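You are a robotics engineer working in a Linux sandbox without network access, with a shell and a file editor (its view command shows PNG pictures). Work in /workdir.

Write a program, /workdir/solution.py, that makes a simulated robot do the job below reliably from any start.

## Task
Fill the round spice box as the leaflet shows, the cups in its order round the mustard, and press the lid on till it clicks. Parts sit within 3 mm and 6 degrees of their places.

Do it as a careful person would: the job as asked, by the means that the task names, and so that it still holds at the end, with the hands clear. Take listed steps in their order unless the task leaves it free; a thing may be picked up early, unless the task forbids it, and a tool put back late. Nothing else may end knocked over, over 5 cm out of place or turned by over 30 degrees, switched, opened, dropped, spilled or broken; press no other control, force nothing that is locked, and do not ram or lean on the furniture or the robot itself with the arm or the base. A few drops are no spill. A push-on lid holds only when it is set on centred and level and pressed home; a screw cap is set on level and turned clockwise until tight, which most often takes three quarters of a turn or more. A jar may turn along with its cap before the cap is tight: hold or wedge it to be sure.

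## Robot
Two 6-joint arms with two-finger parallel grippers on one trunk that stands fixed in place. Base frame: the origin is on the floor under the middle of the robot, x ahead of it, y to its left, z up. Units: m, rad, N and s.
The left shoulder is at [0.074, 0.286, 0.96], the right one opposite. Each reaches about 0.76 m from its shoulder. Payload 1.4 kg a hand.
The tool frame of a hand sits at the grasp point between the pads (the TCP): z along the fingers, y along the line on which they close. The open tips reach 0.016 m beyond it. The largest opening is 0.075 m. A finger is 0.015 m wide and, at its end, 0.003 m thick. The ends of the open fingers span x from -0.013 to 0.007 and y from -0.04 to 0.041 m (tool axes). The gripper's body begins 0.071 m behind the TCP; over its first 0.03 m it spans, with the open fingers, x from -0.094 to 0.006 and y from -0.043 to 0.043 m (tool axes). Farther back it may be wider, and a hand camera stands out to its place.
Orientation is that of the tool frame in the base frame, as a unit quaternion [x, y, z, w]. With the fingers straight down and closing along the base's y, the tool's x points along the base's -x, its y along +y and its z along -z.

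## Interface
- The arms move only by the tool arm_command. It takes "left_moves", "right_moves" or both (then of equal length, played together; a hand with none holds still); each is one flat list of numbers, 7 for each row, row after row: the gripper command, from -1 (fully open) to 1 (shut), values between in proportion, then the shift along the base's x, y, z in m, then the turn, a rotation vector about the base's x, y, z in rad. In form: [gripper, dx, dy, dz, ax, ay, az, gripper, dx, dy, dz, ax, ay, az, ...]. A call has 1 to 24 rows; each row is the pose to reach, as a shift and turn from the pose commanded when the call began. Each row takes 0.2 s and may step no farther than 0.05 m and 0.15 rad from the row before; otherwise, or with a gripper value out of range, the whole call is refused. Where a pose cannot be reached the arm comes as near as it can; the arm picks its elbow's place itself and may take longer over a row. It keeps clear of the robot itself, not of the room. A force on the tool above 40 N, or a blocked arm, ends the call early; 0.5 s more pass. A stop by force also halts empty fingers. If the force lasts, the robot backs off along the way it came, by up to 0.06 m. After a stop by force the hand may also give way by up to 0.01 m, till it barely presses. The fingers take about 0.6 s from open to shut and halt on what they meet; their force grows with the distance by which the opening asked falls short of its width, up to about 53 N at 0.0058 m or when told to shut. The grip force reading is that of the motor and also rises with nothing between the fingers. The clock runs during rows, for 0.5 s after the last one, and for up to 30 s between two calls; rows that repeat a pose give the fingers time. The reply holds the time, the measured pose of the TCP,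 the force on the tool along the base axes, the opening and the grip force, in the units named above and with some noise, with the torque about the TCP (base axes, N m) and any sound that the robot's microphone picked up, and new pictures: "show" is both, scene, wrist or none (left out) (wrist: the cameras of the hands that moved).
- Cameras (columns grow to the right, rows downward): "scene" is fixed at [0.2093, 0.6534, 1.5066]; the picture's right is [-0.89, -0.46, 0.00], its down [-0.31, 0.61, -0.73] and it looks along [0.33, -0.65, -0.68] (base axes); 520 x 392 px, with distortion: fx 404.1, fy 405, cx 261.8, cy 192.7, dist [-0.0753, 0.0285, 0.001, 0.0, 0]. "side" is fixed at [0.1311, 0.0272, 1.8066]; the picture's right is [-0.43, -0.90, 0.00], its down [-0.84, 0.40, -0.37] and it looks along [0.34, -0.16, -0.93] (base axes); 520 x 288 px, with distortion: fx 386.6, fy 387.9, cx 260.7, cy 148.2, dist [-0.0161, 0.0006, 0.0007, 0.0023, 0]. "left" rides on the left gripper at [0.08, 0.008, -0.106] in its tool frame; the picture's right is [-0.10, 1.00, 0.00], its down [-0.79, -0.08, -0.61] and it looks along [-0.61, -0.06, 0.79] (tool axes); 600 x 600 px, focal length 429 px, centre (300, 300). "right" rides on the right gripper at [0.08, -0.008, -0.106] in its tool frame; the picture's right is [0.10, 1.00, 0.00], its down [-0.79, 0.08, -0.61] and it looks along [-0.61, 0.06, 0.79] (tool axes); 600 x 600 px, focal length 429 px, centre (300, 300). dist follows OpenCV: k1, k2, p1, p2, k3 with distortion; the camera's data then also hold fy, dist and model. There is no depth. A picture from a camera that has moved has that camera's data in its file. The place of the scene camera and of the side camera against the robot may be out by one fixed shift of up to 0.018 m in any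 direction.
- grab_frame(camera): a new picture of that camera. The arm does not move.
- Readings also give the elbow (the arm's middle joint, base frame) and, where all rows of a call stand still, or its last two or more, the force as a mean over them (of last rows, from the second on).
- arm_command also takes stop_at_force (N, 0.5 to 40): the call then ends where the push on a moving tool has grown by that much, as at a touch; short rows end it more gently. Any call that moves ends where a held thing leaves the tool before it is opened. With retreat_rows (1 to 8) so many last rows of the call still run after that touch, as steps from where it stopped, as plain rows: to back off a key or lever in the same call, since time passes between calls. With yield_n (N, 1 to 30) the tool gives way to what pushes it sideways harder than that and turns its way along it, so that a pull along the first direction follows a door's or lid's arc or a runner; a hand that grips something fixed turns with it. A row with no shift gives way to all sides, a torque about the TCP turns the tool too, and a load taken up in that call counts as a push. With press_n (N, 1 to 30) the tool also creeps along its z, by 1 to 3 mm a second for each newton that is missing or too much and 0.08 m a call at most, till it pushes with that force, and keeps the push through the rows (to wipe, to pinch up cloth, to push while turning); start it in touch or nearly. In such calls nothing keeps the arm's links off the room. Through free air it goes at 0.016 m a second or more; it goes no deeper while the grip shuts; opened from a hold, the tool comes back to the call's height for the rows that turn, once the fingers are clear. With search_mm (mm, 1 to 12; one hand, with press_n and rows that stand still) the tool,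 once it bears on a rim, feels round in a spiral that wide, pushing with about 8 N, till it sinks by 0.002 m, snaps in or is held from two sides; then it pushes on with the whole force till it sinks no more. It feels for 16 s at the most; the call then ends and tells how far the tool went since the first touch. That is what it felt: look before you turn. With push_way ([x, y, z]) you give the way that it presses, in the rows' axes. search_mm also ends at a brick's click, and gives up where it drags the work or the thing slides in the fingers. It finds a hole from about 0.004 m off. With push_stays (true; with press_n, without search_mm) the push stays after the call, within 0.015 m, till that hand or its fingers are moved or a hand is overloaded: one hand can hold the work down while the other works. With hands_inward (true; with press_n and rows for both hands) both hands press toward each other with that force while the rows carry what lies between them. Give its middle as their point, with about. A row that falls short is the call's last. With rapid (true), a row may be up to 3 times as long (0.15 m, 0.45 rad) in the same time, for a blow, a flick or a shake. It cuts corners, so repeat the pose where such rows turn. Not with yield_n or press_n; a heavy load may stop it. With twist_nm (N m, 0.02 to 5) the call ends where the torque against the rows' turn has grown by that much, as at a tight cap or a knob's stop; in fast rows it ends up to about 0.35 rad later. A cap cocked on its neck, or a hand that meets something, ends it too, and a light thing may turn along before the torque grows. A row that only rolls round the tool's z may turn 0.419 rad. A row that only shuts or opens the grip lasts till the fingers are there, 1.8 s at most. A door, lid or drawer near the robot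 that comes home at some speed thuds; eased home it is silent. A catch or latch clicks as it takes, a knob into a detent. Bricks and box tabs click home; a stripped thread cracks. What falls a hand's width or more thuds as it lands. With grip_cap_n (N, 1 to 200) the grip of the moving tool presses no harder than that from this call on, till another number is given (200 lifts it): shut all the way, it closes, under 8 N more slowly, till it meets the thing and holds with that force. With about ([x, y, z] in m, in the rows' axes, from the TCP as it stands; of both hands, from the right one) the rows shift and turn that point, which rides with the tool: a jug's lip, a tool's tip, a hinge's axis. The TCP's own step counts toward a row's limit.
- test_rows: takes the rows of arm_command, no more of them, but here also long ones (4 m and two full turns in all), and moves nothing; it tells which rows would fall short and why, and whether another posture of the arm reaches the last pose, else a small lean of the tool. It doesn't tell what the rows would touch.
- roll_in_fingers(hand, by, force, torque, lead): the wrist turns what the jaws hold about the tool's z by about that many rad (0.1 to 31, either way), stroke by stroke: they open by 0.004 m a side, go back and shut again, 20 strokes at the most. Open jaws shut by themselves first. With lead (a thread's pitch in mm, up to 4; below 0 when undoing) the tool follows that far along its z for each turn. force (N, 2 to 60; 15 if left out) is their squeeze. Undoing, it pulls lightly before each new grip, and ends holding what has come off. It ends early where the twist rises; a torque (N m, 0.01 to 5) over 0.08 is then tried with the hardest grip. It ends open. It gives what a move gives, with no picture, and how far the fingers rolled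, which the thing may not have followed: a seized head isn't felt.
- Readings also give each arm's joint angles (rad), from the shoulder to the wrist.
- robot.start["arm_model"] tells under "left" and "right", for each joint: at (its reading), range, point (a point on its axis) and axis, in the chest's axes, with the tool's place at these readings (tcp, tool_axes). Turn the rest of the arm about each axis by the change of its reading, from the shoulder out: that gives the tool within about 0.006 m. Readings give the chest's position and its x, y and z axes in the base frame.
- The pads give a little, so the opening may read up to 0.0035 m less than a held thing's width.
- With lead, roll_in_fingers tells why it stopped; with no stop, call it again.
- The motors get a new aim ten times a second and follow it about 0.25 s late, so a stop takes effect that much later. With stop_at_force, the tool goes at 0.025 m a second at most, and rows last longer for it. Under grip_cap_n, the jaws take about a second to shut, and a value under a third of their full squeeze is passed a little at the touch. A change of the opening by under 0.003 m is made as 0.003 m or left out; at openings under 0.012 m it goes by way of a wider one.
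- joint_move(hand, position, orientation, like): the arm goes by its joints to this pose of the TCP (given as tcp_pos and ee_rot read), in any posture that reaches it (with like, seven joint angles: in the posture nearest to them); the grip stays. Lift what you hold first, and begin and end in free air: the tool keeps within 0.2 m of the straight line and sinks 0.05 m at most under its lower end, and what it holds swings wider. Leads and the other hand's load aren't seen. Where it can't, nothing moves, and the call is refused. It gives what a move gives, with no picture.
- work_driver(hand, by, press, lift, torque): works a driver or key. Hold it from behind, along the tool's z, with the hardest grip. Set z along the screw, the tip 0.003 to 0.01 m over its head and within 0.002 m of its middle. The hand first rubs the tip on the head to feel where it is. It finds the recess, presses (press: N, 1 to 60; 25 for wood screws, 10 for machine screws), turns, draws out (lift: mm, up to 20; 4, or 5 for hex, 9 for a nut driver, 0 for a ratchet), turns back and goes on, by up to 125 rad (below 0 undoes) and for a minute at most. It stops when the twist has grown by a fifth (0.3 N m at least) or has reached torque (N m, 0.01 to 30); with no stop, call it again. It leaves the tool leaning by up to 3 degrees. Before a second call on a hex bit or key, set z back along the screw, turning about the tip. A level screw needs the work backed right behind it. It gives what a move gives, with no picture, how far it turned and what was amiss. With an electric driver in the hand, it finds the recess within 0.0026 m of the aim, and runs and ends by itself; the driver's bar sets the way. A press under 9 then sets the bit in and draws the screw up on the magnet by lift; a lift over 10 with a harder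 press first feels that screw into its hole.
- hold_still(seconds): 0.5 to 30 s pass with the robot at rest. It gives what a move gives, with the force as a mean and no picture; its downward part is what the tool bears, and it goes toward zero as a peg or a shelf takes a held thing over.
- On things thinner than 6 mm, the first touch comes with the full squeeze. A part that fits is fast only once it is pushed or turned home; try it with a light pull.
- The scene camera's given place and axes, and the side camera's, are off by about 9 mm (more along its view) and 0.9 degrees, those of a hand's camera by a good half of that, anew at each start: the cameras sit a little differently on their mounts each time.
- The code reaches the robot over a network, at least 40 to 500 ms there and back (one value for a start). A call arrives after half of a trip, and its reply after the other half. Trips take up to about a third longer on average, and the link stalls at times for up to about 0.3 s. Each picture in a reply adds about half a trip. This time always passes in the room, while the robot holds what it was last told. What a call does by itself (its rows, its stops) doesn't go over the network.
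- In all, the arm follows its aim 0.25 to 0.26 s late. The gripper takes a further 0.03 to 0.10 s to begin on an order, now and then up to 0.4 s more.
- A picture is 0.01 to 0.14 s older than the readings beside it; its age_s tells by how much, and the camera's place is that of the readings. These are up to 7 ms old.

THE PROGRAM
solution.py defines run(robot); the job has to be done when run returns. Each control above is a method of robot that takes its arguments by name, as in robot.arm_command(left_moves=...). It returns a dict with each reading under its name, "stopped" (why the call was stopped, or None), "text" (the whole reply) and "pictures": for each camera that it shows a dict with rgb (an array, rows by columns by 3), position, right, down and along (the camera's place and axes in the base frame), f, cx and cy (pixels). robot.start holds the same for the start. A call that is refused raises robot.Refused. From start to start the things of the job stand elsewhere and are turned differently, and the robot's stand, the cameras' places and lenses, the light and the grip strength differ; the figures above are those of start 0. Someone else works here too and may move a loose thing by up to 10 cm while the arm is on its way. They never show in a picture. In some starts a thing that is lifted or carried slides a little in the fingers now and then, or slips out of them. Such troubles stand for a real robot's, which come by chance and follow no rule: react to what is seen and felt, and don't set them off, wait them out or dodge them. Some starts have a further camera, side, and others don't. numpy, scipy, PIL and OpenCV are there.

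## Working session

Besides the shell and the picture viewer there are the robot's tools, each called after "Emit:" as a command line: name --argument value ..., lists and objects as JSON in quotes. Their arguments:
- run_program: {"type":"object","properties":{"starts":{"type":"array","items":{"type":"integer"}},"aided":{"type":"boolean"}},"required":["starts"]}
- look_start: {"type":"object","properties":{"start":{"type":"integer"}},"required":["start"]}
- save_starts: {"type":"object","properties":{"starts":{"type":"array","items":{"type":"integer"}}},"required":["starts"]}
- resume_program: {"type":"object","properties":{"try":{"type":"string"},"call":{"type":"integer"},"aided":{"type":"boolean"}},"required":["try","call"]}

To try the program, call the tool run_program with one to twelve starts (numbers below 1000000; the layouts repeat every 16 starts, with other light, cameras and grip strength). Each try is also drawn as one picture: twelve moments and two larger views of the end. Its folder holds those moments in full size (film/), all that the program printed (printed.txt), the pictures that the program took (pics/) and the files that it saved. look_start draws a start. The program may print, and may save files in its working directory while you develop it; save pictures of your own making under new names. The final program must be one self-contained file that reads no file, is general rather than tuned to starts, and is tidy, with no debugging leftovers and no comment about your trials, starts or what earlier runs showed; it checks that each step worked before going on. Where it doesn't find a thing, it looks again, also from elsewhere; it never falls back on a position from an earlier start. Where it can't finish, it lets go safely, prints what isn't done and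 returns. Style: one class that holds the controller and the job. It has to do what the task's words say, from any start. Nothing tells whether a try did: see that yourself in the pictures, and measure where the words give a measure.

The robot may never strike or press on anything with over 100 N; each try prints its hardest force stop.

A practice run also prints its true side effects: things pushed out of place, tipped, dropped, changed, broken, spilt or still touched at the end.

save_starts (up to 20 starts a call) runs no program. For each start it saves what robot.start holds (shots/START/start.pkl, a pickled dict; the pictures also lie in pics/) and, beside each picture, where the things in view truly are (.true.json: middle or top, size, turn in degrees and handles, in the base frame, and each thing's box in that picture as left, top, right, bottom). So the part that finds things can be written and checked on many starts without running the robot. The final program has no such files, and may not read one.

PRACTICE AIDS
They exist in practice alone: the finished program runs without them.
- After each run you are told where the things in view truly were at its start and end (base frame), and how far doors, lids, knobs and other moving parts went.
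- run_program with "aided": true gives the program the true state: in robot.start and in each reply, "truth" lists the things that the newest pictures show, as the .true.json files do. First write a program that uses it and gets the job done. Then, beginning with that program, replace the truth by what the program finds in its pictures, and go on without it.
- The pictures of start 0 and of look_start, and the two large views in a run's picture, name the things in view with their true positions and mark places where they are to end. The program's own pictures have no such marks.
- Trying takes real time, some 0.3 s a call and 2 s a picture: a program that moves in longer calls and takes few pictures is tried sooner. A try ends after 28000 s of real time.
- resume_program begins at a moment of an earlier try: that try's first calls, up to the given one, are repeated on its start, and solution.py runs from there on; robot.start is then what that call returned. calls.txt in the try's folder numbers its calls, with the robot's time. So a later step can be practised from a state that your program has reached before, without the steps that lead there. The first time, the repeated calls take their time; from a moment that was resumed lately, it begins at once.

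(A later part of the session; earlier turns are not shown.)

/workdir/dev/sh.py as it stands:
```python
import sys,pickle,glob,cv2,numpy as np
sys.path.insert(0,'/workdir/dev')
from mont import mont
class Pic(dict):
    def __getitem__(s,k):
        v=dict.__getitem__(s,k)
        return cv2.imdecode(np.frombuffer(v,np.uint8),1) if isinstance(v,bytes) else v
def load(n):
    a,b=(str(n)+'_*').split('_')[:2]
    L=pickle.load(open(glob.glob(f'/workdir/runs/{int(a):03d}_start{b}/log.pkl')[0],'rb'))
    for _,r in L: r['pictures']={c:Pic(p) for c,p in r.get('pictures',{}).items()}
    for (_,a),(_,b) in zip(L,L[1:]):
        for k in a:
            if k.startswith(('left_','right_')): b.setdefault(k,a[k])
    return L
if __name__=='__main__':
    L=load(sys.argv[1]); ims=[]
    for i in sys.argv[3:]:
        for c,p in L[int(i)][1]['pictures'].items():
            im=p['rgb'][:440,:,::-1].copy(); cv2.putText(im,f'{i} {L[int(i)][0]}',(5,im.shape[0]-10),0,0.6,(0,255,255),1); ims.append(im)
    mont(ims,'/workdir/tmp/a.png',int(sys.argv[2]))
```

```bash
cd /workdir; wc -l src/*; cat src/c_job.py
```

```text
  243 src/a_geo.py
  180 src/b1_vis.py
  251 src/b2_shapes.py
   43 src/b3_cal.py
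   46 src/b4_plan.py
  559 src/c_job.py
 1322 total


class SpiceBoxJob:
    """Steers both arms through the job. The left one brings plate and lid, the right one all else."""

    def __init__(self, robot):
        self.robot, self.reading = robot, robot.start
        self.left, self.right = read_arm(robot.start, "left"), read_arm(robot.start, "right")
        self.table = WORKTOP
        self.poses = {}  # where each thing was last seen
        self.packed = {}  # the parts in the box, each in the axes of what carries it
        self.tries = dict.fromkeys(PLACES, 0)

    # Moving

    def joints(self, arm):
        return joints_for(arm, read_tool(self.reading, arm.hand))[0]

    def tool(self, arm):
        return true_tool(arm, self.joints(arm))

    def opening(self, arm):
        return self.reading[arm.hand + "_opening"]

    def lag(self, arm):
        """How far friction holds each joint behind its command."""
        return np.clip(joints_for(arm, arm.command)[0] - arm.sag - self.joints(arm), -JOINT_LAG, JOINT_LAG)

    def send(self, arm, poses, **options):
        """Command these poses, a row for each; tells whether the rows ran to their end."""
        rows = [[1 - 2 * arm.opening / WIDE_OPEN, *difference(pose, arm.command)] for pose in poses]
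        self.reading = self.robot.arm_command(**{arm.hand + "_moves": np.ravel(rows).tolist()}, **options)
        reached = read_tool(self.reading, arm.hand)
        cut_short = self.reading["stopped"] or "out of reach" in self.reading["text"]
        arrived = not cut_short and norm(origin(reached - poses[-1])) < 0.04
        arm.command = poses[-1] if arrived else reached
        return arrived

    def move(self, arm, *goals, pace, rest=1):
        """Go straight from pose to pose, leading each joint by as much as weight and friction hold it back."""
        lag, poses = self.lag(arm), []
        last = joints_for(arm, arm.command)[0] - arm.sag - lag
        for goal in goals:
            for aim in path(arm, last, pulled_in(arm, goal), pace):
                lag, last = np.clip(lag + 3 * (aim - last), -JOINT_LAG, JOINT_LAG), aim
                poses.append(tool_at(arm, aim + lag + arm.sag))
        poses, arm.leading = poses + poses[-1:] * rest, True
        arrived = all(self.send(arm, poses[first:first + 24]) for first in range(0, len(poses), 24))
        if arrived:
            arm.sag = np.clip(arm.sag + np.clip(0.4 * (last - self.joints(arm)), -0.003, 0.003), -0.03, 0.03)
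        return arrived

    def set_fingers(self, arm, opening, force=20):
        """Open or shut the fingers, with the joints eased so that the hand stays where it is."""
        if arm.leading:
            self.send(arm, [tool_at(arm, joints_for(arm, arm.command)[0] - self.lag(arm))])
        arm.opening, arm.leading = opening, False
        self.send(arm, [arm.command] * 4, grip_cap_n=force)

    def press(self, arm, force, **options):
        """Push straight down with this force; tells whether something was heard to click home."""
        if self.send(arm, [arm.command] * 15, press_n=force, push_way=[0, 0, -1], **options):
            arm.command = tool_at(arm, self.joints(arm) + arm.sag)
        return any(sound in str(self.reading.get("heard")) for sound in ("snap", "click"))

    def obstacles(self, but=None):
        return np.vstack([posts_at(KINDS[name], pose) for name, pose in self.poses.items() if name != but]
                         + [(0, 0, self.table, 2)])

    def lifted(self, arm, pose):
        """The pose, raised till the hand and its load are above all that stands on the table."""
        top = max(self.obstacles(arm.load and arm.load.name)[:, 2].max(), self.table + BOX_HEIGHT)
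        if arm.load:
            lowest = bulk(KINDS[arm.load.name], pose @ arm.load.held)[:, 2].min() - 0.015
        else:
            lowest = apply(pose, hand_points(arm.opening))[:, 2].min() - 0.028
        return shift(max(top - lowest, 0) * Z) @ pose

    def rise(self, arm):
        above = self.lifted(arm, self.tool(arm))
        return above[2, 3] < self.tool(arm)[2, 3] + 0.004 or self.move(arm, above, pace=0.012)

    def travel(self, arm, goal):
        """Go up, and across to the goal or to a safe height over it, and let the arm come to rest."""
        if self.rise(arm):
            self.move(arm, self.lifted(arm, goal), pace=0.025 if arm.load else 0.035, rest=4)

    def park(self, arm):
        self.travel(arm, placed(hand_down(0, 0), arm.points[0] * (1, 1, 0) + (0.3, 0, self.table + 0.2)))

    # Looking

    def view(self, arm):
        """A new picture from this hand's camera, with its own fingers marked as hiding the scene."""
        picture = self.robot.grab_frame(camera=arm.hand)["pictures"][arm.hand]
        view = make_view(picture, self.tool(arm) @ arm.mount)
        view.joints, view.steel = self.joints(arm), arm.steel
        view.clear[round(view.centre[1] + 0.33 * view.focal):] = 0
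        for side in (1, -1):
            corners = finger_corners(self.opening(arm), side, np.r_[FINGER_OUTLINE, FINGER_ROOT])
            view = without(view, apply(self.tool(arm), corners), convex=False)
        return view

    def look_at(self, arm, point, heading, tilt, lean, distance):
        """Look at a point from these angles (in degrees), tilting further where reach is short."""
        heading = bearing(point - arm.points[0]) + heading * DEG
        hands = [hand_down(heading, angle * DEG, lean * DEG) for angle in range(tilt, max(tilt, 25) + 1)]
        poses = [placed(hand, point - apply(hand @ arm.mount, distance * SIGHT)) for hand in hands]
        self.rise(arm)
        arm.opening = WIDE_OPEN
        self.travel(arm, first_in_reach(arm, poses, 0))
        return self.view(arm)

    def lookouts(self, arm, name):
        """Where and how to look for a thing: at its last place from three sides, then all over the table."""
        for angles in (NEAR, (40, 0, 0, 0.3), (-40, 0, 0, 0.3)):
            if name in self.poses:
                yield origin(self.poses[name]), angles
        inward = -np.sign(arm.points[0, 1])
        for reach, swing in product((0.49, 0.38, 0.6), (0, 25, 50, -25)):
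            point = arm.points[0] * (1, 1, 0) + reach * toward(inward * swing * DEG) + (self.table + 0.02) * Z
            yield point, (0, 0, 0, 0.34)

    def place_of(self, name):
        return self.poses[carrier(name)] @ PLACES[name]

    def notice(self, view, name):
        """Note where the view shows things of this one's kind; gives the names of those seen."""
        kind = KINDS[name]
        names = [other for other in KINDS if KINDS[other] is kind]
        expected = [self.poses[other] for other in names if other in self.poses]
        if kind in (BOX, CUP):
            poses = spot(view, kind, self.table + TRAY_FLOOR - kind.bottom, expected)
        else:
            box = self.poses["box"]
            poses = spot(without(view, bulk(BOX, box)), kind, self.table + TRAY_FLOOR - kind.bottom, expected)
            if self.tries[names[0]]:
                poses += [pose for pose in spot(view, kind, self.place_of(name)[2, 3], expected)
                          if name == "plate" or norm(origin(pose - box)) < BOX_RADIUS]
        seen = {}
        for pose in poses:
            free = [other for other in ([spice_in(view, pose)] if kind is CUP else names) if other not in seen]
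            if free:
                seen[min(free, key=lambda other: norm(origin(self.poses[other] - pose))
                         if other in self.poses else 0.03)] = pose
        for other, pose in seen.items():
            before = bearing(self.poses[other][:3, 0] if other in self.poses else -X)
            self.poses[other] = facing_like(kind, pose, before)
        return list(seen)

    def sees(self, view, name):
        """Note where the view shows this thing, if it does; once it has been handled, it may lean on something."""
        kind, seen = KINDS[name], name in self.notice(view, name)
        if not self.tries.get(name):
            return seen
        if kind is CUP and (not seen or fit(view, CUP.whole, self.poses[name], LEVEL).support < 0.55):
            for pose in spot(view, FALLEN_CUP, self.table + BOX_HEIGHT):
                if spice_in(view, pose) == name and 0.025 < pose[2, 3] - self.table < 0.09:
                    self.poses[name] = pose
                    return True
        if name in COVERS and not (seen and name in self.packed):
            found = fit_leaning(view, kind, self.table + 0.03)
            if found.support > kind.support + 0.04 and found.seen > 0.75:
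                self.poses[name] = facing_like(kind, found.pose, bearing(self.poses[name][:3, 0]))
                return True
        return seen

    def find(self, arm, name):
        """Look for a thing till it is seen from near by; gives that view."""
        for point, angles in self.lookouts(arm, name):
            view = self.look_at(arm, point, *angles)
            if not self.sees(view, name):
                continue
            if angles == NEAR and norm(origin(self.poses[name]) - point) < 0.03:
                return view
            view = self.look_at(arm, origin(self.poses[name]), angles[0], *NEAR[1:])
            if self.sees(view, name):
                return view
        raise RuntimeError(f"the {name} cannot be found")

    def on_box(self, cover):
        return cover in self.poses and norm(origin(self.poses[cover] - self.poses["box"])) < 2 * BOX_RADIUS

    def find_box(self):
        """Look at the box from near by, going by the plate if that is on it; gives the view."""
        if not self.on_box("plate"):
            return self.find(self.right, "box")
        box, view = self.poses["box"], self.find(self.right, "plate")
        self.poses["box"] = facing_like(BOX, self.poses["plate"] @ inv(PLACES["plate"]), bearing(box[:3, 0]))
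        if abs((self.poses["box"] - box)[2, 3]) > 0.018 or not self.track(view, "box", box_wall, SLIDING):
            self.poses["box"] = box
        self.packed["plate"] = inv(self.poses["box"]) @ self.poses["plate"]
        return view

    def calibrate(self, arm):
        """Measure an arm's errors by looking at the cups from many sides; gives where it has seen them."""
        arm.mount, rims = placed(arm.mount, CAMERAS[arm.hand]), self.table + TRAY_FLOOR + CUP_HEIGHT
        for point, angles in self.lookouts(arm, "mustard"):
            cups = spot(self.look_at(arm, point, *angles), CUP, rims)
            if len(cups) < 4:
                continue
            middle = np.mean([origin(cup) for cup in cups], 0)
            views = [self.look_at(arm, middle, *angles) for angles in SURVEY]
            cups = [(view, cup) for view in views for cup in spot(view, CUP, middle[2])]
            if len(cups) < 2 * len(views):
                continue
            solve_mount(arm, views)
            arm.steel = np.median([rim_colour(view, cup) for view, cup in cups], 0)
            spots, error = solve_calibration(
                arm, [(spice_in(view, cup), view.joints, origin(inv(view.pose) @ cup)) for view, cup in cups])
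            if error < 0.0015:
                return spots
        raise RuntimeError(f"the {arm.hand} arm cannot be calibrated on the cups")

    def carrier_shape(self, name):
        """The outline of what a part is set on."""
        if name == "lid":
            plate = self.packed["plate"]
            return lambda eye: np.r_[box_wall(eye), moved(plate_shape(apply(inv(plate), eye)), plate)]
        if name in SLOTS:
            return plate_shape
        return lambda eye: box_shape(eye, [self.packed[cup] for cup in CUPS if cup in self.packed])

    def track(self, view, name, shape, doubt=LEVEL):
        """Refine the pose of a thing that is about where it was; tells whether it is there."""
        found = fit(view, shape, self.poses[name], doubt)
        there = found.support > 0.45 and found.seen > 0.05
        if there:
            self.poses[name] = found.pose
        return there

    def settle(self, view, name):
        """Refine the pose of a part that rests near its place, where its height is known; tells whether it is there."""
        pose, place = self.poses[name], self.place_of(name)
        ray = origin(pose - view.pose)
        point = origin(pose) + ray * (place - pose)[2, 3] / ray[2]
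        self.poses[name] = placed(place @ levelled(inv(place) @ pose), point)
        return self.track(view, name, KINDS[name].shape, SLIDING)

    # Handling

    def holds(self, arm):
        """Whether the load is still in the fingers; if not, it is taken to lie under the hand."""
        if arm.load and self.opening(arm) < KINDS[arm.load.name].width - 0.005:
            source = arm.load.source
            self.poses[arm.load.name] = shift(origin(self.tool(arm) @ arm.load.held - source) * (1, 1, 0)) @ source
            arm.load = None
        return arm.load is not None

    def steer(self, arm, goal, heights, measure, tolerances):
        """Come down on a goal, lining up at each of these heights over it; measure() gives the goal anew.

        The hand always arrives from above, so that friction holds it back in the same way each time.
        """
        stage = misses = 0
        for _ in range(6 * len(heights)):
            hop = [shift((heights[stage] + 0.007) * Z) @ goal] if misses or not stage else []
            self.move(arm, *hop, shift(heights[stage] * Z) @ goal, pace=0.006)
            seen = measure()
            if seen is None:
                return False
            goal = shift(np.clip(0.5 * origin(goal - seen), -0.0007, 0.0007)) @ seen
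            error = origin(seen - self.tool(arm)) + heights[stage] * Z
            level = 0.0015 if stage == len(heights) - 1 else 0.0045
            if norm(error[:2]) < tolerances[stage] + 0.00025 * misses and abs(error[2]) < level + 0.0005 * misses:
                stage, misses = stage + 1, 0
            elif misses == 4:
                stage, misses = 0, 0
            else:
                misses += 1
            if stage == len(heights):
                return True
        return False

    def pick(self, arm, name):
        """Take a part where it was last seen; tells whether the hand has it."""
        kind = KINDS[name]
        plan = plan_transfer(arm, kind, self.poses[name], self.place_of(name), self.obstacles(name))

        def measure():
            view, doubts = self.view(arm), (np.minimum(LEVEL, kind.doubt), kind.doubt)
            there = any(self.track(view, name, kind.whole, doubt) for doubt in doubts)
            return self.poses[name] @ plan.take if there else None

        if name in SLOTS and self.tries[name] % 3 == 0:  # a tray's rim may be in the way of wider fingers
            plan.opening = kind.openings[-1]
        arm.opening = plan.opening
        self.travel(arm, self.poses[name] @ plan.take)
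        if not self.steer(arm, self.poses[name] @ plan.take, (0.04, 0.019, 0), measure, (0.004, 0.002, 0.0012)):
            return False
        taken = self.tool(arm)
        held = inv(taken) @ self.poses[name] @ plan.take @ plan.held
        held[1, 3] = plan.held[1, 3]
        self.set_fingers(arm, 0, kind.force)
        if abs(self.opening(arm) - kind.width) > 0.004:
            self.set_fingers(arm, plan.opening)
            return False
        self.packed.pop(name, None)
        arm.load = SimpleNamespace(name=name, held=held, source=self.poses[name], taken=taken)
        return True

    def sight(self, arm, resting=False):
        """Look at the load and its place with the right hand's camera; gives the pose that joins them."""
        if not self.holds(arm):
            return None
        name, kind = arm.load.name, KINDS[arm.load.name]
        view, tool = self.view(self.right), self.tool(arm)
        self.poses[name] = tool @ arm.load.held
        if arm is self.left:
            view = without(view, apply(tool, hand_points(self.opening(arm))))
        plain = arm is self.left or (self.poses[name] - self.place_of(name))[2, 3] > kind.heights[0] - 0.007
        if plain and not self.track(view, name, kind.whole, kind.play):
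            return None
        if not self.track(without(view, bulk(kind, self.poses[name])), carrier(name), self.carrier_shape(name),
                          SLIDING if arm is self.left else LEVEL):
            return None
        if resting:
            self.settle(view, name)
        arm.load.held = inv(tool) @ self.poses[name]
        return self.place_of(name) @ inv(arm.load.held)

    def place(self, arm):
        """Bring the load to its place; tells whether it got there."""
        name, kind = arm.load.name, KINDS[arm.load.name]
        if arm is self.left:
            self.rise(arm)
            view = self.look_at(self.right, origin(self.poses["box"]), *WATCH)
            view = without(view, bulk(kind, self.tool(arm) @ arm.load.held))
            if not (self.holds(arm) and self.track(view, "box", self.carrier_shape(name))):
                return False
        goal = self.place_of(name) @ inv(arm.load.held)
        self.travel(arm, goal)
        tolerances = (0.0016, 0.0016, 0.0011)
        return self.holds(arm) and self.steer(arm, goal, kind.heights, lambda: self.sight(arm), tolerances)

    def bed_down(self, arm):
        """Let the spoon or a stick come to rest, where the camera judges it best, and set it right from there.

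        Fingers that jam between the slot's ribs would take the plate along, so they let go again from higher up.
        """
        name, kind = arm.load.name, KINDS[arm.load.name]
        for tolerance in (0.0016, 0.0016, 0.0016, 0.003, np.inf, np.inf):
            self.set_fingers(arm, kind.openings[-1])
            jammed = self.opening(arm) < kind.openings[-1] - 0.0012
            goal = self.sight(arm, resting=True)
            if not jammed and (goal is None or norm(origin(goal - self.tool(arm))) < tolerance):
                return
            self.set_fingers(arm, 0, kind.force)
            if not self.holds(arm):
                return
            arm.load.held[1, 3] = 0
            goal = self.place_of(name) @ inv(arm.load.held)
            self.steer(arm, goal, (0.002 if jammed else 0,), lambda: self.sight(arm), (0.0009,))

    def press_lid(self, arm):
        """Press the held lid home, feeling for its seat if need be, and ease off; tells whether it clicked."""
        clicked = self.press(arm, 28) or self.press(arm, 30, search_mm=4) or self.press(arm, 30)
        return self.press(arm, 1) or clicked

    def let_go(self, arm, name):
        self.set_fingers(arm, KINDS[name].openings[-1])
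        arm.load = None
        self.rise(arm)

    def put_back(self, arm):
        """Set down what the hand still holds where it was taken from."""
        if self.holds(arm):
            self.travel(arm, arm.load.taken)
        if self.holds(arm):
            self.poses[arm.load.name] = arm.load.source
            self.move(arm, arm.load.taken, pace=0.008)
            self.let_go(arm, arm.load.name)

    def count_try(self, name):
        if self.tries[name] == 8:
            raise RuntimeError(f"the {name} will not go into its place")
        self.tries[name] += 1

    def transfer(self, arm, name):
        """Carry a part to its place, or else back to where it lay; tells whether it got there."""
        if arm is self.left:
            self.park(self.right)
        self.find(arm, name)
        self.count_try(name)
        done = self.pick(arm, name) and self.place(arm) and (name != "lid" or self.press_lid(arm))
        if done and name in SLOTS:
            self.bed_down(arm)
        if done:
            self.let_go(arm, name)
        self.put_back(arm)
        if arm is self.left:
            self.park(arm)
        return done

    def lay_aside(self, arm, name, point):
        """If the plate or lid lies on the box or leans on it, take it off and lay it down at this point."""
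        self.park(self.right)
        self.packed.pop(name, None)
        self.find(arm, name)
        while self.on_box(name):
            self.count_try(name)
            if self.pick(arm, name):
                arm.load.source = placed(self.place_of(name), point + 0.002 * Z)
                arm.load.taken = arm.load.source @ inv(arm.load.held)
                self.put_back(arm)
            self.find(arm, name)
        self.park(arm)

    def nudge(self, arm, name):
        """Push a cup the last bit to its place from within, by opening the fingers wider and wider."""
        self.count_try(name)
        seat, place = self.packed.pop(name), origin(self.place_of(name))
        way, heading = unit((place - origin(self.poses[name])) * (1, 1, 0)), bearing(place - arm.points[0])
        roll = turn(Z * wrapped(heading + np.pi / 2 - bearing(way), np.pi))
        point = shift(place + 0.003 * (way - Z))
        poses = [point @ hand_down(heading, tilt * DEG) @ roll @ shift(-PAD) for tilt in range(5, 30)]
        stance = shift(-place) @ first_in_reach(arm, poses)

        def measure():
            nonlocal seat
            view = self.view(arm)
            if not self.track(view, "box", self.carrier_shape(name)):
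                return None
            self.poses[name] = self.poses["box"] @ seat
            if not self.settle(view, name):
                return None
            seat = inv(self.poses["box"]) @ self.poses[name]
            return shift(origin(self.place_of(name))) @ stance

        arm.opening, opening = 0, 0.0135
        self.travel(arm, shift(place) @ stance)
        inside = self.steer(arm, shift(place) @ stance, (0.03, 0), measure, (0.003, 0.0013))
        while inside and opening < 0.028:
            self.set_fingers(arm, opening)
            self.set_fingers(arm, 0.006)
            short = 0 if measure() is None else origin(self.place_of(name) - self.poses[name]) @ way
            if short < 0.0004:
                break
            opening += 1.5 * short
        self.rise(arm)

    # The job

    def draw_box_near(self):
        """Hook the box by its rim and draw it to where both arms reach all of it, about level with the nearest cup."""
        arm = self.right
        line = max(arm.points[0, 0] + 0.35, min(self.poses[cup][0, 3] for cup in CUPS) - 0.03)
        for _ in range(4):
            middle = origin(self.poses["box"])
            heading, way = bearing(middle - arm.points[0]), (line - middle[0]) * X
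            if middle[0] < line + 0.012:
                self.poses["box"] = facing_like(BOX, self.poses["box"], heading + 188 * DEG)
                return
            point = shift(middle + (-0.04, 0, -0.014))
            hook = first_in_reach(arm, [point @ hand_down(heading, tilt * DEG) @ shift(-PAD) for tilt in range(20, 46)])
            self.travel(arm, hook)
            if self.track(self.view(arm), "box", box_shape):
                self.set_fingers(arm, 0.01)
                self.move(arm, hook, *(shift(way - slack * X) @ hook for slack in (0.026, 0.012)), pace=0.008)
                self.poses["box"] = shift(way) @ self.poses["box"]
            self.find(arm, "box")
        raise RuntimeError("the box cannot be brought within reach")

    def near_place(self, name, reach):
        pose = self.poses[name]
        return norm(origin(pose - self.place_of(name))) < reach and pose[2, 2] > np.cos(8 * DEG)

    def in_place(self, name):
        """Whether a part was last seen well within the 3 mm and 6 degrees; each try asks for less to spare."""
        if name not in self.packed:
            return False
        kind, place = KINDS[name], PLACES[name]
        error = difference(facing_like(kind, self.packed[name], bearing(place[:3, 0])), place)
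        margin = min(kind.margin + 0.0003 * (self.tries[name] - 1), 0.0028)
        return norm(error[:3]) < margin and norm(error[3:]) < 6 * DEG * max(margin / 0.003, 0.65)

    def inspect(self, names):
        """Look at the box, and note which of these parts are in it and where."""
        view, base = self.find_box(), carrier(names[0])
        self.poses.update({name: self.poses[base] @ self.packed.pop(name) for name in names if name in self.packed})
        seen = self.notice(view, names[0])
        if KINDS[names[-1]] is not KINDS[names[0]]:
            seen += self.notice(view, names[-1])
        seen = [name for name in seen if norm(origin(self.poses[name] - self.poses[base])) < BOX_INSIDE]
        for name in seen:
            if self.near_place(name, 0.01):
                self.settle(view, name)
        # The box is round: it is taken to be turned as the ring of cups in it is.
        turns = np.array([bearing(origin(inv(self.poses[base]) @ self.poses[cup])) - bearing(origin(PLACES[cup]))
                          for cup in RING if cup in seen] or [0])
        self.poses[base] = self.poses[base] @ turn(Z * (turns[0] + np.median(wrapped(turns - turns[0]))))
        self.packed.update({name: inv(self.poses[base]) @ self.poses[name] for name in seen})

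    def pack(self, names):
        """Bring these parts to their places in turn, and go back to any that is not there."""
        while astray := [name for name in names if not self.in_place(name)]:
            name = astray[0]
            if not self.packed:
                self.draw_box_near()
            if name in CUPS and name in self.packed and self.near_place(name, 0.008):
                self.nudge(self.right, name)
            else:
                self.transfer(self.right, name)
            self.inspect(names)

    def join_left(self):
        """Calibrate the left arm on the packed cups, and make it agree with the right one on where they are."""
        for _ in range(3):
            box = self.poses["box"]
            self.park(self.right)
            spots = self.calibrate(self.left)
            self.park(self.left)
            self.inspect(CUPS)
            if norm(origin(self.poses["box"] - box)) < 0.005:
                self.left.stand = shift(np.median([origin(self.poses[cup]) - spots[cup] for cup in spots], 0))
                return
        raise RuntimeError("the box does not stay where it is")

    def cover(self, name, contents):
        """Set the plate or the lid on the box. After a failed try it is laid aside, and the contents are checked."""
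        source = origin(self.poses[name])
        while True:
            if self.transfer(self.left, name):
                self.packed[name] = PLACES[name]
                if name == "plate":
                    self.find_box()
            if self.in_place(name):
                return
            self.lay_aside(self.left, name, source)
            self.inspect(contents)
            self.pack(contents)

    def fill(self):
        self.park(self.left)
        self.table = min(rim[2] for rim in self.calibrate(self.right).values()) - CUP_HEIGHT - TRAY_FLOOR
        for name in CUPS + ("box",):
            if name not in self.poses:
                self.find(self.right, name)
        self.pack(CUPS)
        self.join_left()
        self.park(self.right)
        for name in COVERS:
            self.find(self.left, name)
        self.cover("plate", CUPS)
        self.pack(tuple(SLOTS))
        self.cover("lid", tuple(SLOTS))

    def run(self):
        try:
            self.fill()
        except Exception as trouble:  # whatever it is, the hands have to let go safely
            print(f"Stopped: {trouble}. Not done:", ", ".join(name for name in PLACES if not self.in_place(name)))
        for arm in (self.left, self.right):
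            self.put_back(arm)
            self.park(arm)


def run(robot):
    SpiceBoxJob(robot).run()
```

```bash
cd /workdir; cat src/b2_shapes.py; cat dev/show.py dev/res.py dev/q.sh dev/build.sh
```

```text
def finger_corners(opening, side, corners=FINGER_OUTLINE):
    return (corners + Y * opening / 2) * (1, side, 1)


def fingers_shape(opening):
    return lambda eye: np.vstack([lines(finger_corners(opening, side)) for side in (1, -1)])


def cup_shape(eye):
    """A cup's rim: bright on the near side, while the far side may mirror something dark."""
    rim = np.vstack([circle(CUP_RADIUS, 0, BRIGHTER), circle(CUP_INSIDE, 0, DARKER)])
    rim[rim[:, :3] @ eye < 0, 6] = EITHER
    return rim


def whole_cup_shape(eye):
    sides = bearing(eye) + np.array([1, -1]) * np.arccos(min(CUP_BODY / norm(eye[:2]), 1))
    return np.vstack([cup_shape(eye), facing(circle(CUP_BODY, -0.0335), eye, 0.35),
                      *(lines([side - 0.005 * Z, side - 0.033 * Z]) for side in CUP_BODY * toward(sides))])


def box_wall(eye):
    return np.vstack([facing(circle(0.0835, -0.0135), eye, -0.05), facing(circle(0.0785, -0.0135), eye),
                      facing(circle(0.0785, -0.0455), eye)])


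def at_rim(points, eye):
    """Where the lines of sight to these points cross the plane of the rim."""
    return points - (eye - points) * points[:, 2:] / (eye[2] - points[:, 2:])


def box_shape(eye, cups=()):
    """The open box, with as much of the cups at these poses as shows over its rim."""
    inside = np.vstack([moved(cup_shape(eye), pose) for pose in cups] + [np.zeros((0, 7))])
    return np.vstack([box_wall(eye), circle(BOX_INSIDE, 0, DARKER), circle(BOX_RADIUS, -0.0002),
                      inside[norm(at_rim(inside[:, :3], eye), axis=1) < BOX_INSIDE - 0.001]])


def bare_plate_shape(eye):
    return np.vstack([circle(PLATE_RADIUS), circle(0.0718), circle(0.008, 0.013)])


def plate_shape(eye):
    slot = lines([(SLOT_RADIUS + 0.0115 * x, 0.0385 * y, -0.0022) for x, y in SQUARE], 0.003)
    ribs = np.vstack([moved(slot, turn(Z * angle * DEG)) for angle in SLOTS.values()])
    return np.vstack([bare_plate_shape(eye), rounded(ribs, eye, 0.0012), rounded(ribs, eye, -0.0012)])


def lid_shape(eye):
    return np.vstack([circle(0.083, 0.0322), facing(circle(0.0798, 0.036), eye, -0.3),
                      facing(circle(LID_RADIUS, 0.0005), eye), circle(0.0128, 0.0553),
                      facing(circle(0.0128, 0.046), eye), facing(circle(0.0103, 0.0584), eye)])


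def stick_shape(eye):
    end = apply(turn(Y * np.pi / 2), circle(0.0067, 0.0328)[:, :3])
    return contour(np.r_[end, end * (-1, 1, 1)], eye, WARMER)


def spoon_shape(eye, contrast=EITHER):
    corners = np.array(list(product((-0.0324, 0.0155), (-0.0029, 0.0029), (-0.0026, 0.0026))))
    rounding = 0.0015 * toward(np.arange(12) * 30 * DEG)[:, :2] @ np.linalg.svd(eye[None])[2][1:]
    handle = contour((corners[:, None] + rounding).reshape(-1, 3), eye, contrast)
    bowl = np.vstack([circle(0.0091, 0.0047), circle(0.0075, 0.0047)[::2]])
    return np.vstack([handle[handle[:, 0] < 0.013], moved(bowl, shift(0.025 * X))])


def posts(outline, radius):
    return np.c_[outline[:, :3], np.full(len(outline), radius)]


def kind_of(shape, **figures):
    """What the job has to know about a kind of part, in the part's own axes.

    Finding it: shape (whole, from near by), doubt, colour and period (the turn after which it looks the same),
    support (the least that a true fit has). Its bulk: posts (x, y, top, radius) down to bottom.
    Holding it: hold (the height of the fingers' ends), width, force, openings (the last one to let go) and play (its
    doubt in the fingers); headings, offsets and tilts of the hand on it, leans while taking it, and spins that
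    leave it the same.
    Setting it down: heights over its place at which it is lined up, and the margin within which it is left.
    """
    usual = dict(whole=shape, doubt=LOOSE, colour=None, period=1, support=0.6, slants=(), play=HELD, margin=0.002,
                 headings=(0,), offsets=(0,), tilts=range(5, 36, 5), leans=(0,), spins=(0,))
    return SimpleNamespace(shape=shape, **{**usual, **figures})


BOX = kind_of(box_shape, posts=posts(circle(0.079), 0.003), bottom=-BOX_HEIGHT)
CUP = kind_of(cup_shape, whole=whole_cup_shape, support=0.53, slants=[np.zeros(3)],
              posts=np.array([(0, 0, 0, CUP_RADIUS)]), bottom=-CUP_HEIGHT,
              hold=-0.012, width=0.048, force=20, openings=(0.07, 0.06, 0.0507),
              offsets=(-0.0025, 0, 0.0025), tilts=range(5, 46, 5), spins=np.arange(0, 360, 7.5),
              heights=(0.051, 0.026, 0.0025), margin=0.0014)
FALLEN_CUP = kind_of(whole_cup_shape, doubt=LEANING, support=0.72, posts=CUP.posts,
                     slants=[np.zeros(3), *(25 * DEG * toward(np.arange(0, 360, 45) * DEG))])
PLATE = kind_of(plate_shape, colour=BRASS, period=120, support=0.63, bottom=-0.0085,
                posts=np.r_[posts(circle(0.0755), 0.004), [(0, 0, PLATE_FLOOR, 0.075), (0, 0, 0.013, 0.01)]],
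                hold=0.0005, width=0.02, force=35, openings=(0.034,), headings=range(0, 360, 10),
                heights=(0.02, 0.009, 0.002))
SPOON = kind_of(spoon_shape, whole=lambda eye: spoon_shape(eye, WARMER), colour=BRASS, period=360, support=0.8,
                posts=np.r_[posts(lines([(-0.032, 0, 0.004), (0.02, 0, 0.004)]), 0.0045), [(0.025, 0, 0.0045, 0.009)]],
                bottom=-0.004, hold=-0.002, width=0.009, force=12, openings=(0.021, 0.0155), play=LEVEL,
                headings=(0, 180), offsets=(-0.006,), tilts=range(-25, 36, 5), leans=range(-40, 41, 5),
                heights=(0.02, 0.008, 0.001))
STICK = kind_of(stick_shape, doubt=LYING, colour=CINNAMON, period=180, support=0.74,
                posts=posts(lines([(-0.03, 0, 0.007), (0.03, 0, 0.007)]), 0.007), bottom=-0.0065,
                hold=-0.003, width=0.013, force=12, openings=(0.03, 0.024, 0.0175), play=SLIDING,
                tilts=range(-25, 36, 5), leans=range(-40, 41, 5), spins=(0, 180), heights=(0.02, 0.008, 0.001))
LID = kind_of(lid_shape, support=0.77, posts=np.array([(0, 0, 0.037, LID_RADIUS), (0, 0, 0.058, 0.013)]), bottom=0.0,
              hold=0.0425, width=0.026, force=45, openings=(0.05, 0.04), spins=range(0, 360, 10),
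              heights=(0.036, 0.019, 0.009))
KINDS = {"box": BOX, **dict.fromkeys(CUPS, CUP), "plate": PLATE, "spoon": SPOON,
         **dict.fromkeys(STICKS, STICK), "lid": LID}

# Each part's place: spoon and sticks in the plate's axes, all else in those of the box.
SLOTS = {"spoon": 0, STICKS[0]: 120, STICKS[1]: 240}
PLACES = {"mustard": shift(-0.008 * Z),
          **{name: shift(RING_RADIUS * toward(-60 * DEG * (k + 1)) - 0.008 * Z) for k, name in enumerate(RING)},
          "plate": shift(0.0025 * Z),
          **{name: turn(Z * angle * DEG) @ shift((SLOT_RADIUS, 0, PLATE_FLOOR - KINDS[name].bottom))
             @ turn(Z * 90 * DEG) for name, angle in SLOTS.items()},
          "lid": shift(-0.0135 * Z)}


def carrier(name):
    return "plate" if name in SLOTS else "box"


def facing_like(kind, pose, angle):
    """Of the poses in which a part looks the same as in this one, that whose x is nearest to a bearing."""
    wanted = angle - bearing(pose[:3, 0])
    return pose @ turn(Z * (wanted - wrapped(wanted, kind.period * DEG)))


def view_middle(view, height):
    """The point at this height that the free part of the picture shows in its middle."""
    eye, ray = origin(view.pose), view.pose[:3, :3] @ SIGHT
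    return eye + ray * (height - eye[2]) / ray[2]


def spot_shape(view, kind, height):
    """Guesses at the poses of things of this kind at this height."""
    middle = view_middle(view, height)
    spots = middle + grid(0.26, 0.0014 if kind.colour else 0.002)
    spots = spots[np.all(abs(project(view, spots) - view.centre) < view.centre, 1)]
    if kind.colour:
        pixels = project(view, spots)
        colours = -np.diff(np.log(lookup(cv2.blur(view.rgb, (5, 5)), pixels) + 5) - view.steel)
        spots = spots[np.argsort(norm(colours - kind.colour, axis=1) - lookup(view.clear, pixels))[:1200]]
    turns = [turn(Z * angle * DEG) for angle in range(0, kind.period, 4)]
    scores = np.array([match(view, kind.shape, placed(turned, middle), spots - middle) for turned in turns])
    guesses = []
    for _ in range(6):
        turned, spot = np.unravel_index(scores.argmax(), scores.shape)
        guesses.append(placed(turns[turned], spots[spot]))
        scores[:, norm(spots - spots[spot], axis=1) < 0.012] = 0
    return guesses


def spot_cups(view, height, slant):
    """Guesses at the poses of cups: bright rings at this slant and near this height, the plainest first."""
    eye = origin(view.pose)
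    line = np.arange(-300, 301) * 0.001
    plane = view_middle(view, height) + apply(turn(slant), np.stack(np.meshgrid(line, line, 0), -1)[:, :, 0])
    pixels = project(view, plane)
    bright = np.log(sample(view.tone, pixels)[..., 0] + 20)
    ridge = np.tanh((bright - cv2.GaussianBlur(bright, (0, 0), 3)) / 0.05) * lookup(view.clear, pixels)
    scales = np.exp(np.linspace(-0.24, 0.24, 13))
    distance = np.hypot(*np.mgrid[-32:33, -32:33])
    rings = [np.exp(-(distance - 500 * (CUP_RADIUS + CUP_INSIDE) * scale) ** 2) for scale in scales]
    scores = np.array([cv2.filter2D(ridge, -1, ring / ring.sum()) for ring in rings])
    best = scores.max(0)
    spots = np.argwhere((best > 0.5) & (best == cv2.dilate(best, np.ones((41, 41)))))
    return [shift(eye + (plane[row, column] - eye) / scales[scores[:, row, column].argmax()]) @ turn(slant)
            for row, column in sorted(spots, key=lambda spot: -best[tuple(spot)])]


def fit_leaning(view, kind, height):
    """The best fit of a plate or lid at any slant in the middle of the view, sought from coarse to fine."""
    coarse, finer = reduced(view, 4), reduced(view, 2)
    bare = bare_plate_shape if kind is PLATE else kind.shape
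    shifts, fits = grid(0.07, 0.004, np.arange(-3, 4) * 0.009), []
    for slant in grid(0.45, 0.15):
        pose = shift(view_middle(view, height)) @ turn(slant)
        pose = shift(shifts[match(coarse, lambda eye: bare(eye)[::3], pose, shifts).argmax()]) @ pose
        pose = refine(coarse, bare, pose, pose, LEANING).pose
        pose = max((pose @ turn(Z * angle * DEG) for angle in range(0, kind.period, 6)),
                   key=lambda turned: match(coarse, kind.shape, turned, np.zeros((1, 3))))
        fits.append(refine(finer, kind.shape, pose, pose, LEANING))
    best = sorted(fits, key=lambda found: -found.support * min(found.seen, 0.75))[:6]
    return max((fit(view, kind.shape, found.pose, LEANING) for found in best), key=lambda found: found.support)


def colour_at(view, points):
    """The logarithm of the typical colour at these points."""
    pixels = project(view, points)
    pixels = pixels[lookup(view.clear, pixels) >= lookup(view.clear, pixels).max()]
    return np.log(np.median(lookup(view.rgb, pixels), 0) + 5)


def has_colour(view, kind, pose):
    """Whether the thing at this pose has, on top of its middle, the colour of this kind."""
    colour = -np.diff(colour_at(view, apply(pose, grid(0.002, 0.001, kind.posts[:, 2].max()))) - view.steel)
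    return kind.colour in (None, min((BRASS, CINNAMON), key=lambda known: norm(colour - known)))


def rim_colour(view, pose):
    return colour_at(view, apply(pose, circle(0.022)[:, :3]))


def spice_in(view, pose):
    """The name of the spice in the cup at this pose."""
    spice = grid(0.016, 0.002, (-CUP_HEIGHT / 2,))
    spice = spice[np.argsort(norm(at_rim(spice, apply(inv(pose), origin(view.pose))), axis=1))[:50]]
    red, green, blue = colour_at(view, apply(pose, spice)) - rim_colour(view, pose)
    return min(CUPS, key=lambda name: norm(np.subtract((red, red - green, green - blue), COLOURS[name]) * (0.2, 2, 1)))


def posts_at(kind, pose):
    return np.c_[apply(pose, kind.posts[:, :3]), kind.posts[:, 3]]


def bulk(kind, pose):
    """Points that enclose a part."""
    tops = (kind.posts[:, None, :3] + kind.posts[:, None, 3:] * toward(np.arange(24) * 15 * DEG)).reshape(-1, 3)
    return apply(pose, np.r_[tops, tops * (1, 1, 0) + kind.bottom * Z])


def overlap(kind, first, second):
    """Whether two things of a kind would stand in each other's way at these poses."""
    one, other = posts_at(kind, first), posts_at(kind, second)
    return np.any(norm(one[:, None, :2] - other[:, :2], axis=-1) < other[:, 3])


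def spot(view, kind, height, expected=()):
    """The poses of all things of a kind that the view shows near this height, the plainest first.

    Where a thing is expected, less of its outline has to be plain.
    """
    guesses = [levelled(pose) for pose in expected] + ([] if kind.slants else spot_shape(view, kind, height))
    guesses += [pose for slant in kind.slants for pose in spot_cups(view, height, slant)]
    fits = [fit(view, kind.shape, guess, kind.doubt) for guess in guesses]
    poses = []
    for found in sorted(fits, key=lambda found: -found.support):
        needed = kind.support - 0.11 * any(norm(origin(found.pose - pose)) < 0.008 for pose in expected)
        plain = found.support > needed and found.seen > 0.75 and has_colour(view, kind, found.pose)
        resting = kind.slants or abs(found.pose[2, 3] - height) < 0.016
        if plain and resting and not any(overlap(kind, found.pose, pose) for pose in poses):
            poses.append(found.pose)
    return poses
"""python3 dev/show.py RUN COLS ZOOM idx... : pictures with fitted outlines -> tmp/a.png"""
import sys; sys.path.insert(0,'/workdir/dev')
from sh import *
L=load(sys.argv[1]); k=float(sys.argv[3]); ims=[]
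for i in sys.argv[4:]:
    r=L[int(i.rstrip('n'))][1]
    for c,p in r['pictures'].items():
        im=cv2.resize((255*(p['rgb'][:440,:,::-1]/255)**.8).astype(np.uint8),None,fx=k,fy=k,interpolation=cv2.INTER_CUBIC)
        for m in ([] if i.endswith('n') else r.get('marks',[])):
            for u in m: cv2.circle(im,tuple(int(a) for a in ((u+0.5)*k-0.5)*16),12,(0,0,255),-1,cv2.LINE_AA,4)
        cv2.putText(im,i,(5,im.shape[0]-10),0,0.6,(0,255,255),1); ims.append(im)
mont(ims,'/workdir/tmp/a.png',int(sys.argv[2]))
"""python3 dev/res.py RUN K 'code' : build a debug solution that resumes with the K-th saved state of RUN"""
import sys,subprocess; sys.path.insert(0,'/workdir/dev')
from sh import *
L=load(sys.argv[1]); I=[i for i,(_,r) in enumerate(L) if 'state' in r]; i=int(sys.argv[2]); print(I); assert i in I
open('/workdir/tmp/resume.py','w').write('STATE=%r\ndef RESUME(self):\n%s\n'%(L[i][1]['state'],'\n'.join('    '+l for l in sys.argv[3].split('\n'))))
subprocess.run(['/workdir/dev/build.sh','dbg','tmp/resume.py'])
#!/bin/bash
# dev/q.sh RUN FROM TO [short]: lines of dbg.txt
awk -v a=$2 -v b=$3 '$1>=a && $1<=b' /workdir/runs/*$1*/dbg.txt | if [ -n "$4" ]; then sed -E 's/( [0-9.]+\/[0-9.]+) \[[^]]*\]\[[^]]*\]/\1/g; s/\]\[[^]]*\]/]/; s/ yaw -?0.0//; s/ +/ /g; s/est-true/e/'; else cat; fi | cut -c1-210
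#!/bin/bash
# dev/build.sh [dbg [extra files]]
cd /workdir
if [ "$1" = dbg ]; then shift; cat src/*.py dev/rec.py dev/dbg.py "$@" > solution.py; else cat src/*.py > solution.py; fi
python3 -m py_compile solution.py && wc -l solution.py
```

```bash
cd /workdir; dev/q.sh 045_start312 400 432 s; echo; dev/q.sh 045_start518 425 446 s
```

```text
400 fingers 0 0.0081 39.9
405 at [-4.0 -4.5 26.0] spoon 0.93/0.63 plate 0.91/0.78 Fz 0
407 at [-0.4 0.6 22.3] spoon 0.93/0.62 plate 0.92/0.76 Fz -0
409 at [-0.6 -0.5 9.0] plate 0.94/0.72 Fz 1
411 at [-0.5 -0.5 1.8] plate 0.93/0.70 Fz 0
413 fingers 0.0155 0.0143 0.0
414 TOUCH [-0.4 0.0 -0.0] held [-0.2 0.3 -1.8][0.2 0.1 -0.5] plate 0.91/0.68 spoon 0.95/1.00 Fz -0
415 fingers 0.0155 0.0143 0.1
418 notice plate 1 True 0.87 0.87 0.73 0.45 0.41 0.38 0.38
418 plate True [-0.3 -0.5 -0.0] wall 0.74/0.53 
418 notice spoon 0 False 0.74 0.72 0.71 0.67 0.65 0.64 0.63
418 notice second stick 0 False 0.23 0.22 0.18 0.09
420 notice spoon 0 False 0.79 0.79 0.79 0.71 0.68 0.61 0.59
422 notice spoon 0 False 0.73 0.71 0.71 0.68 0.67 0.66 0.66
424 notice spoon 1 True 0.76 0.75 0.73 0.72 0.71 0.68 0.64
426 notice spoon 1 True 0.79 0.73 0.72 0.71 0.71 0.71 0.69
426 PICK spoon try 2 [391.5 -116.0 813.0] t 909.1
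426 plan op 0.021 tilt -25 lean -1 leeway 73.1
429 at [-2.2 -1.2 36.4] spoon 0.61/1.00 Fz 1
431 at [-1.5 -0.8 17.5] spoon 0.71/1.00 Fz 0

426 at [0.5 -0.5 7.9] plate 0.91/0.67 Fz 1
428 at [0.5 -0.3 1.5] plate 0.87/0.65 Fz 1
430 fingers 0.0155 0.0127 0.1
431 TOUCH [0.4 -0.3 -0.0] held [0.0 0.3 -1.9][0.5 0.1 -0.7] plate 0.88/0.63 spoon 0.92/0.89 Fz 1
432 fingers 0 0.0082 28.1
434 at [0.5 -0.1 1.8] plate 0.88/0.67 Fz -0
436 fingers 0.0155 0.0143 0.1
437 TOUCH [0.2 -0.2 -0.0] held [-0.0 0.2 -1.9][-0.1 0.3 0.9] plate 0.89/0.65 spoon 0.93/1.00 Fz 1
438 fingers 0.0155 0.0143 0.1
442 notice plate 1 True 0.87 0.87 0.59 0.54 0.49 0.43 0.41
442 plate False [1.8 -2.4 -0.1] wall 0.57/1.00 
442 notice spoon 1 True 0.73 0.70 0.66 0.61 0.61 0.60 0.56
442 notice second stick 0 False 0.15 0.12 0.12
442 packed spoon False [5.6 -0.7 -0.2] 
444 notice spoon 1 True 0.87 0.86 0.83 0.72 0.68 0.68 0.66
444 PICK spoon try 2 [382.0 -29.1 794.2] t 1048.9
444 plan op 0.021 tilt -24 lean -0 leeway 63.5
```

```bash
cd /workdir; python3 dev/show.py 45_312 2 1.4 412n 414n 418n 426n 2>&1 | cut -c1-220; cp tmp/a.png tmp/a312.png; python3 dev/show.py 45_518 2 1.4 437n 442n 444n 486n 2>&1 | cut -c1-220; cp tmp/a.png tmp/a518.png
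```

```text
(no output)
```

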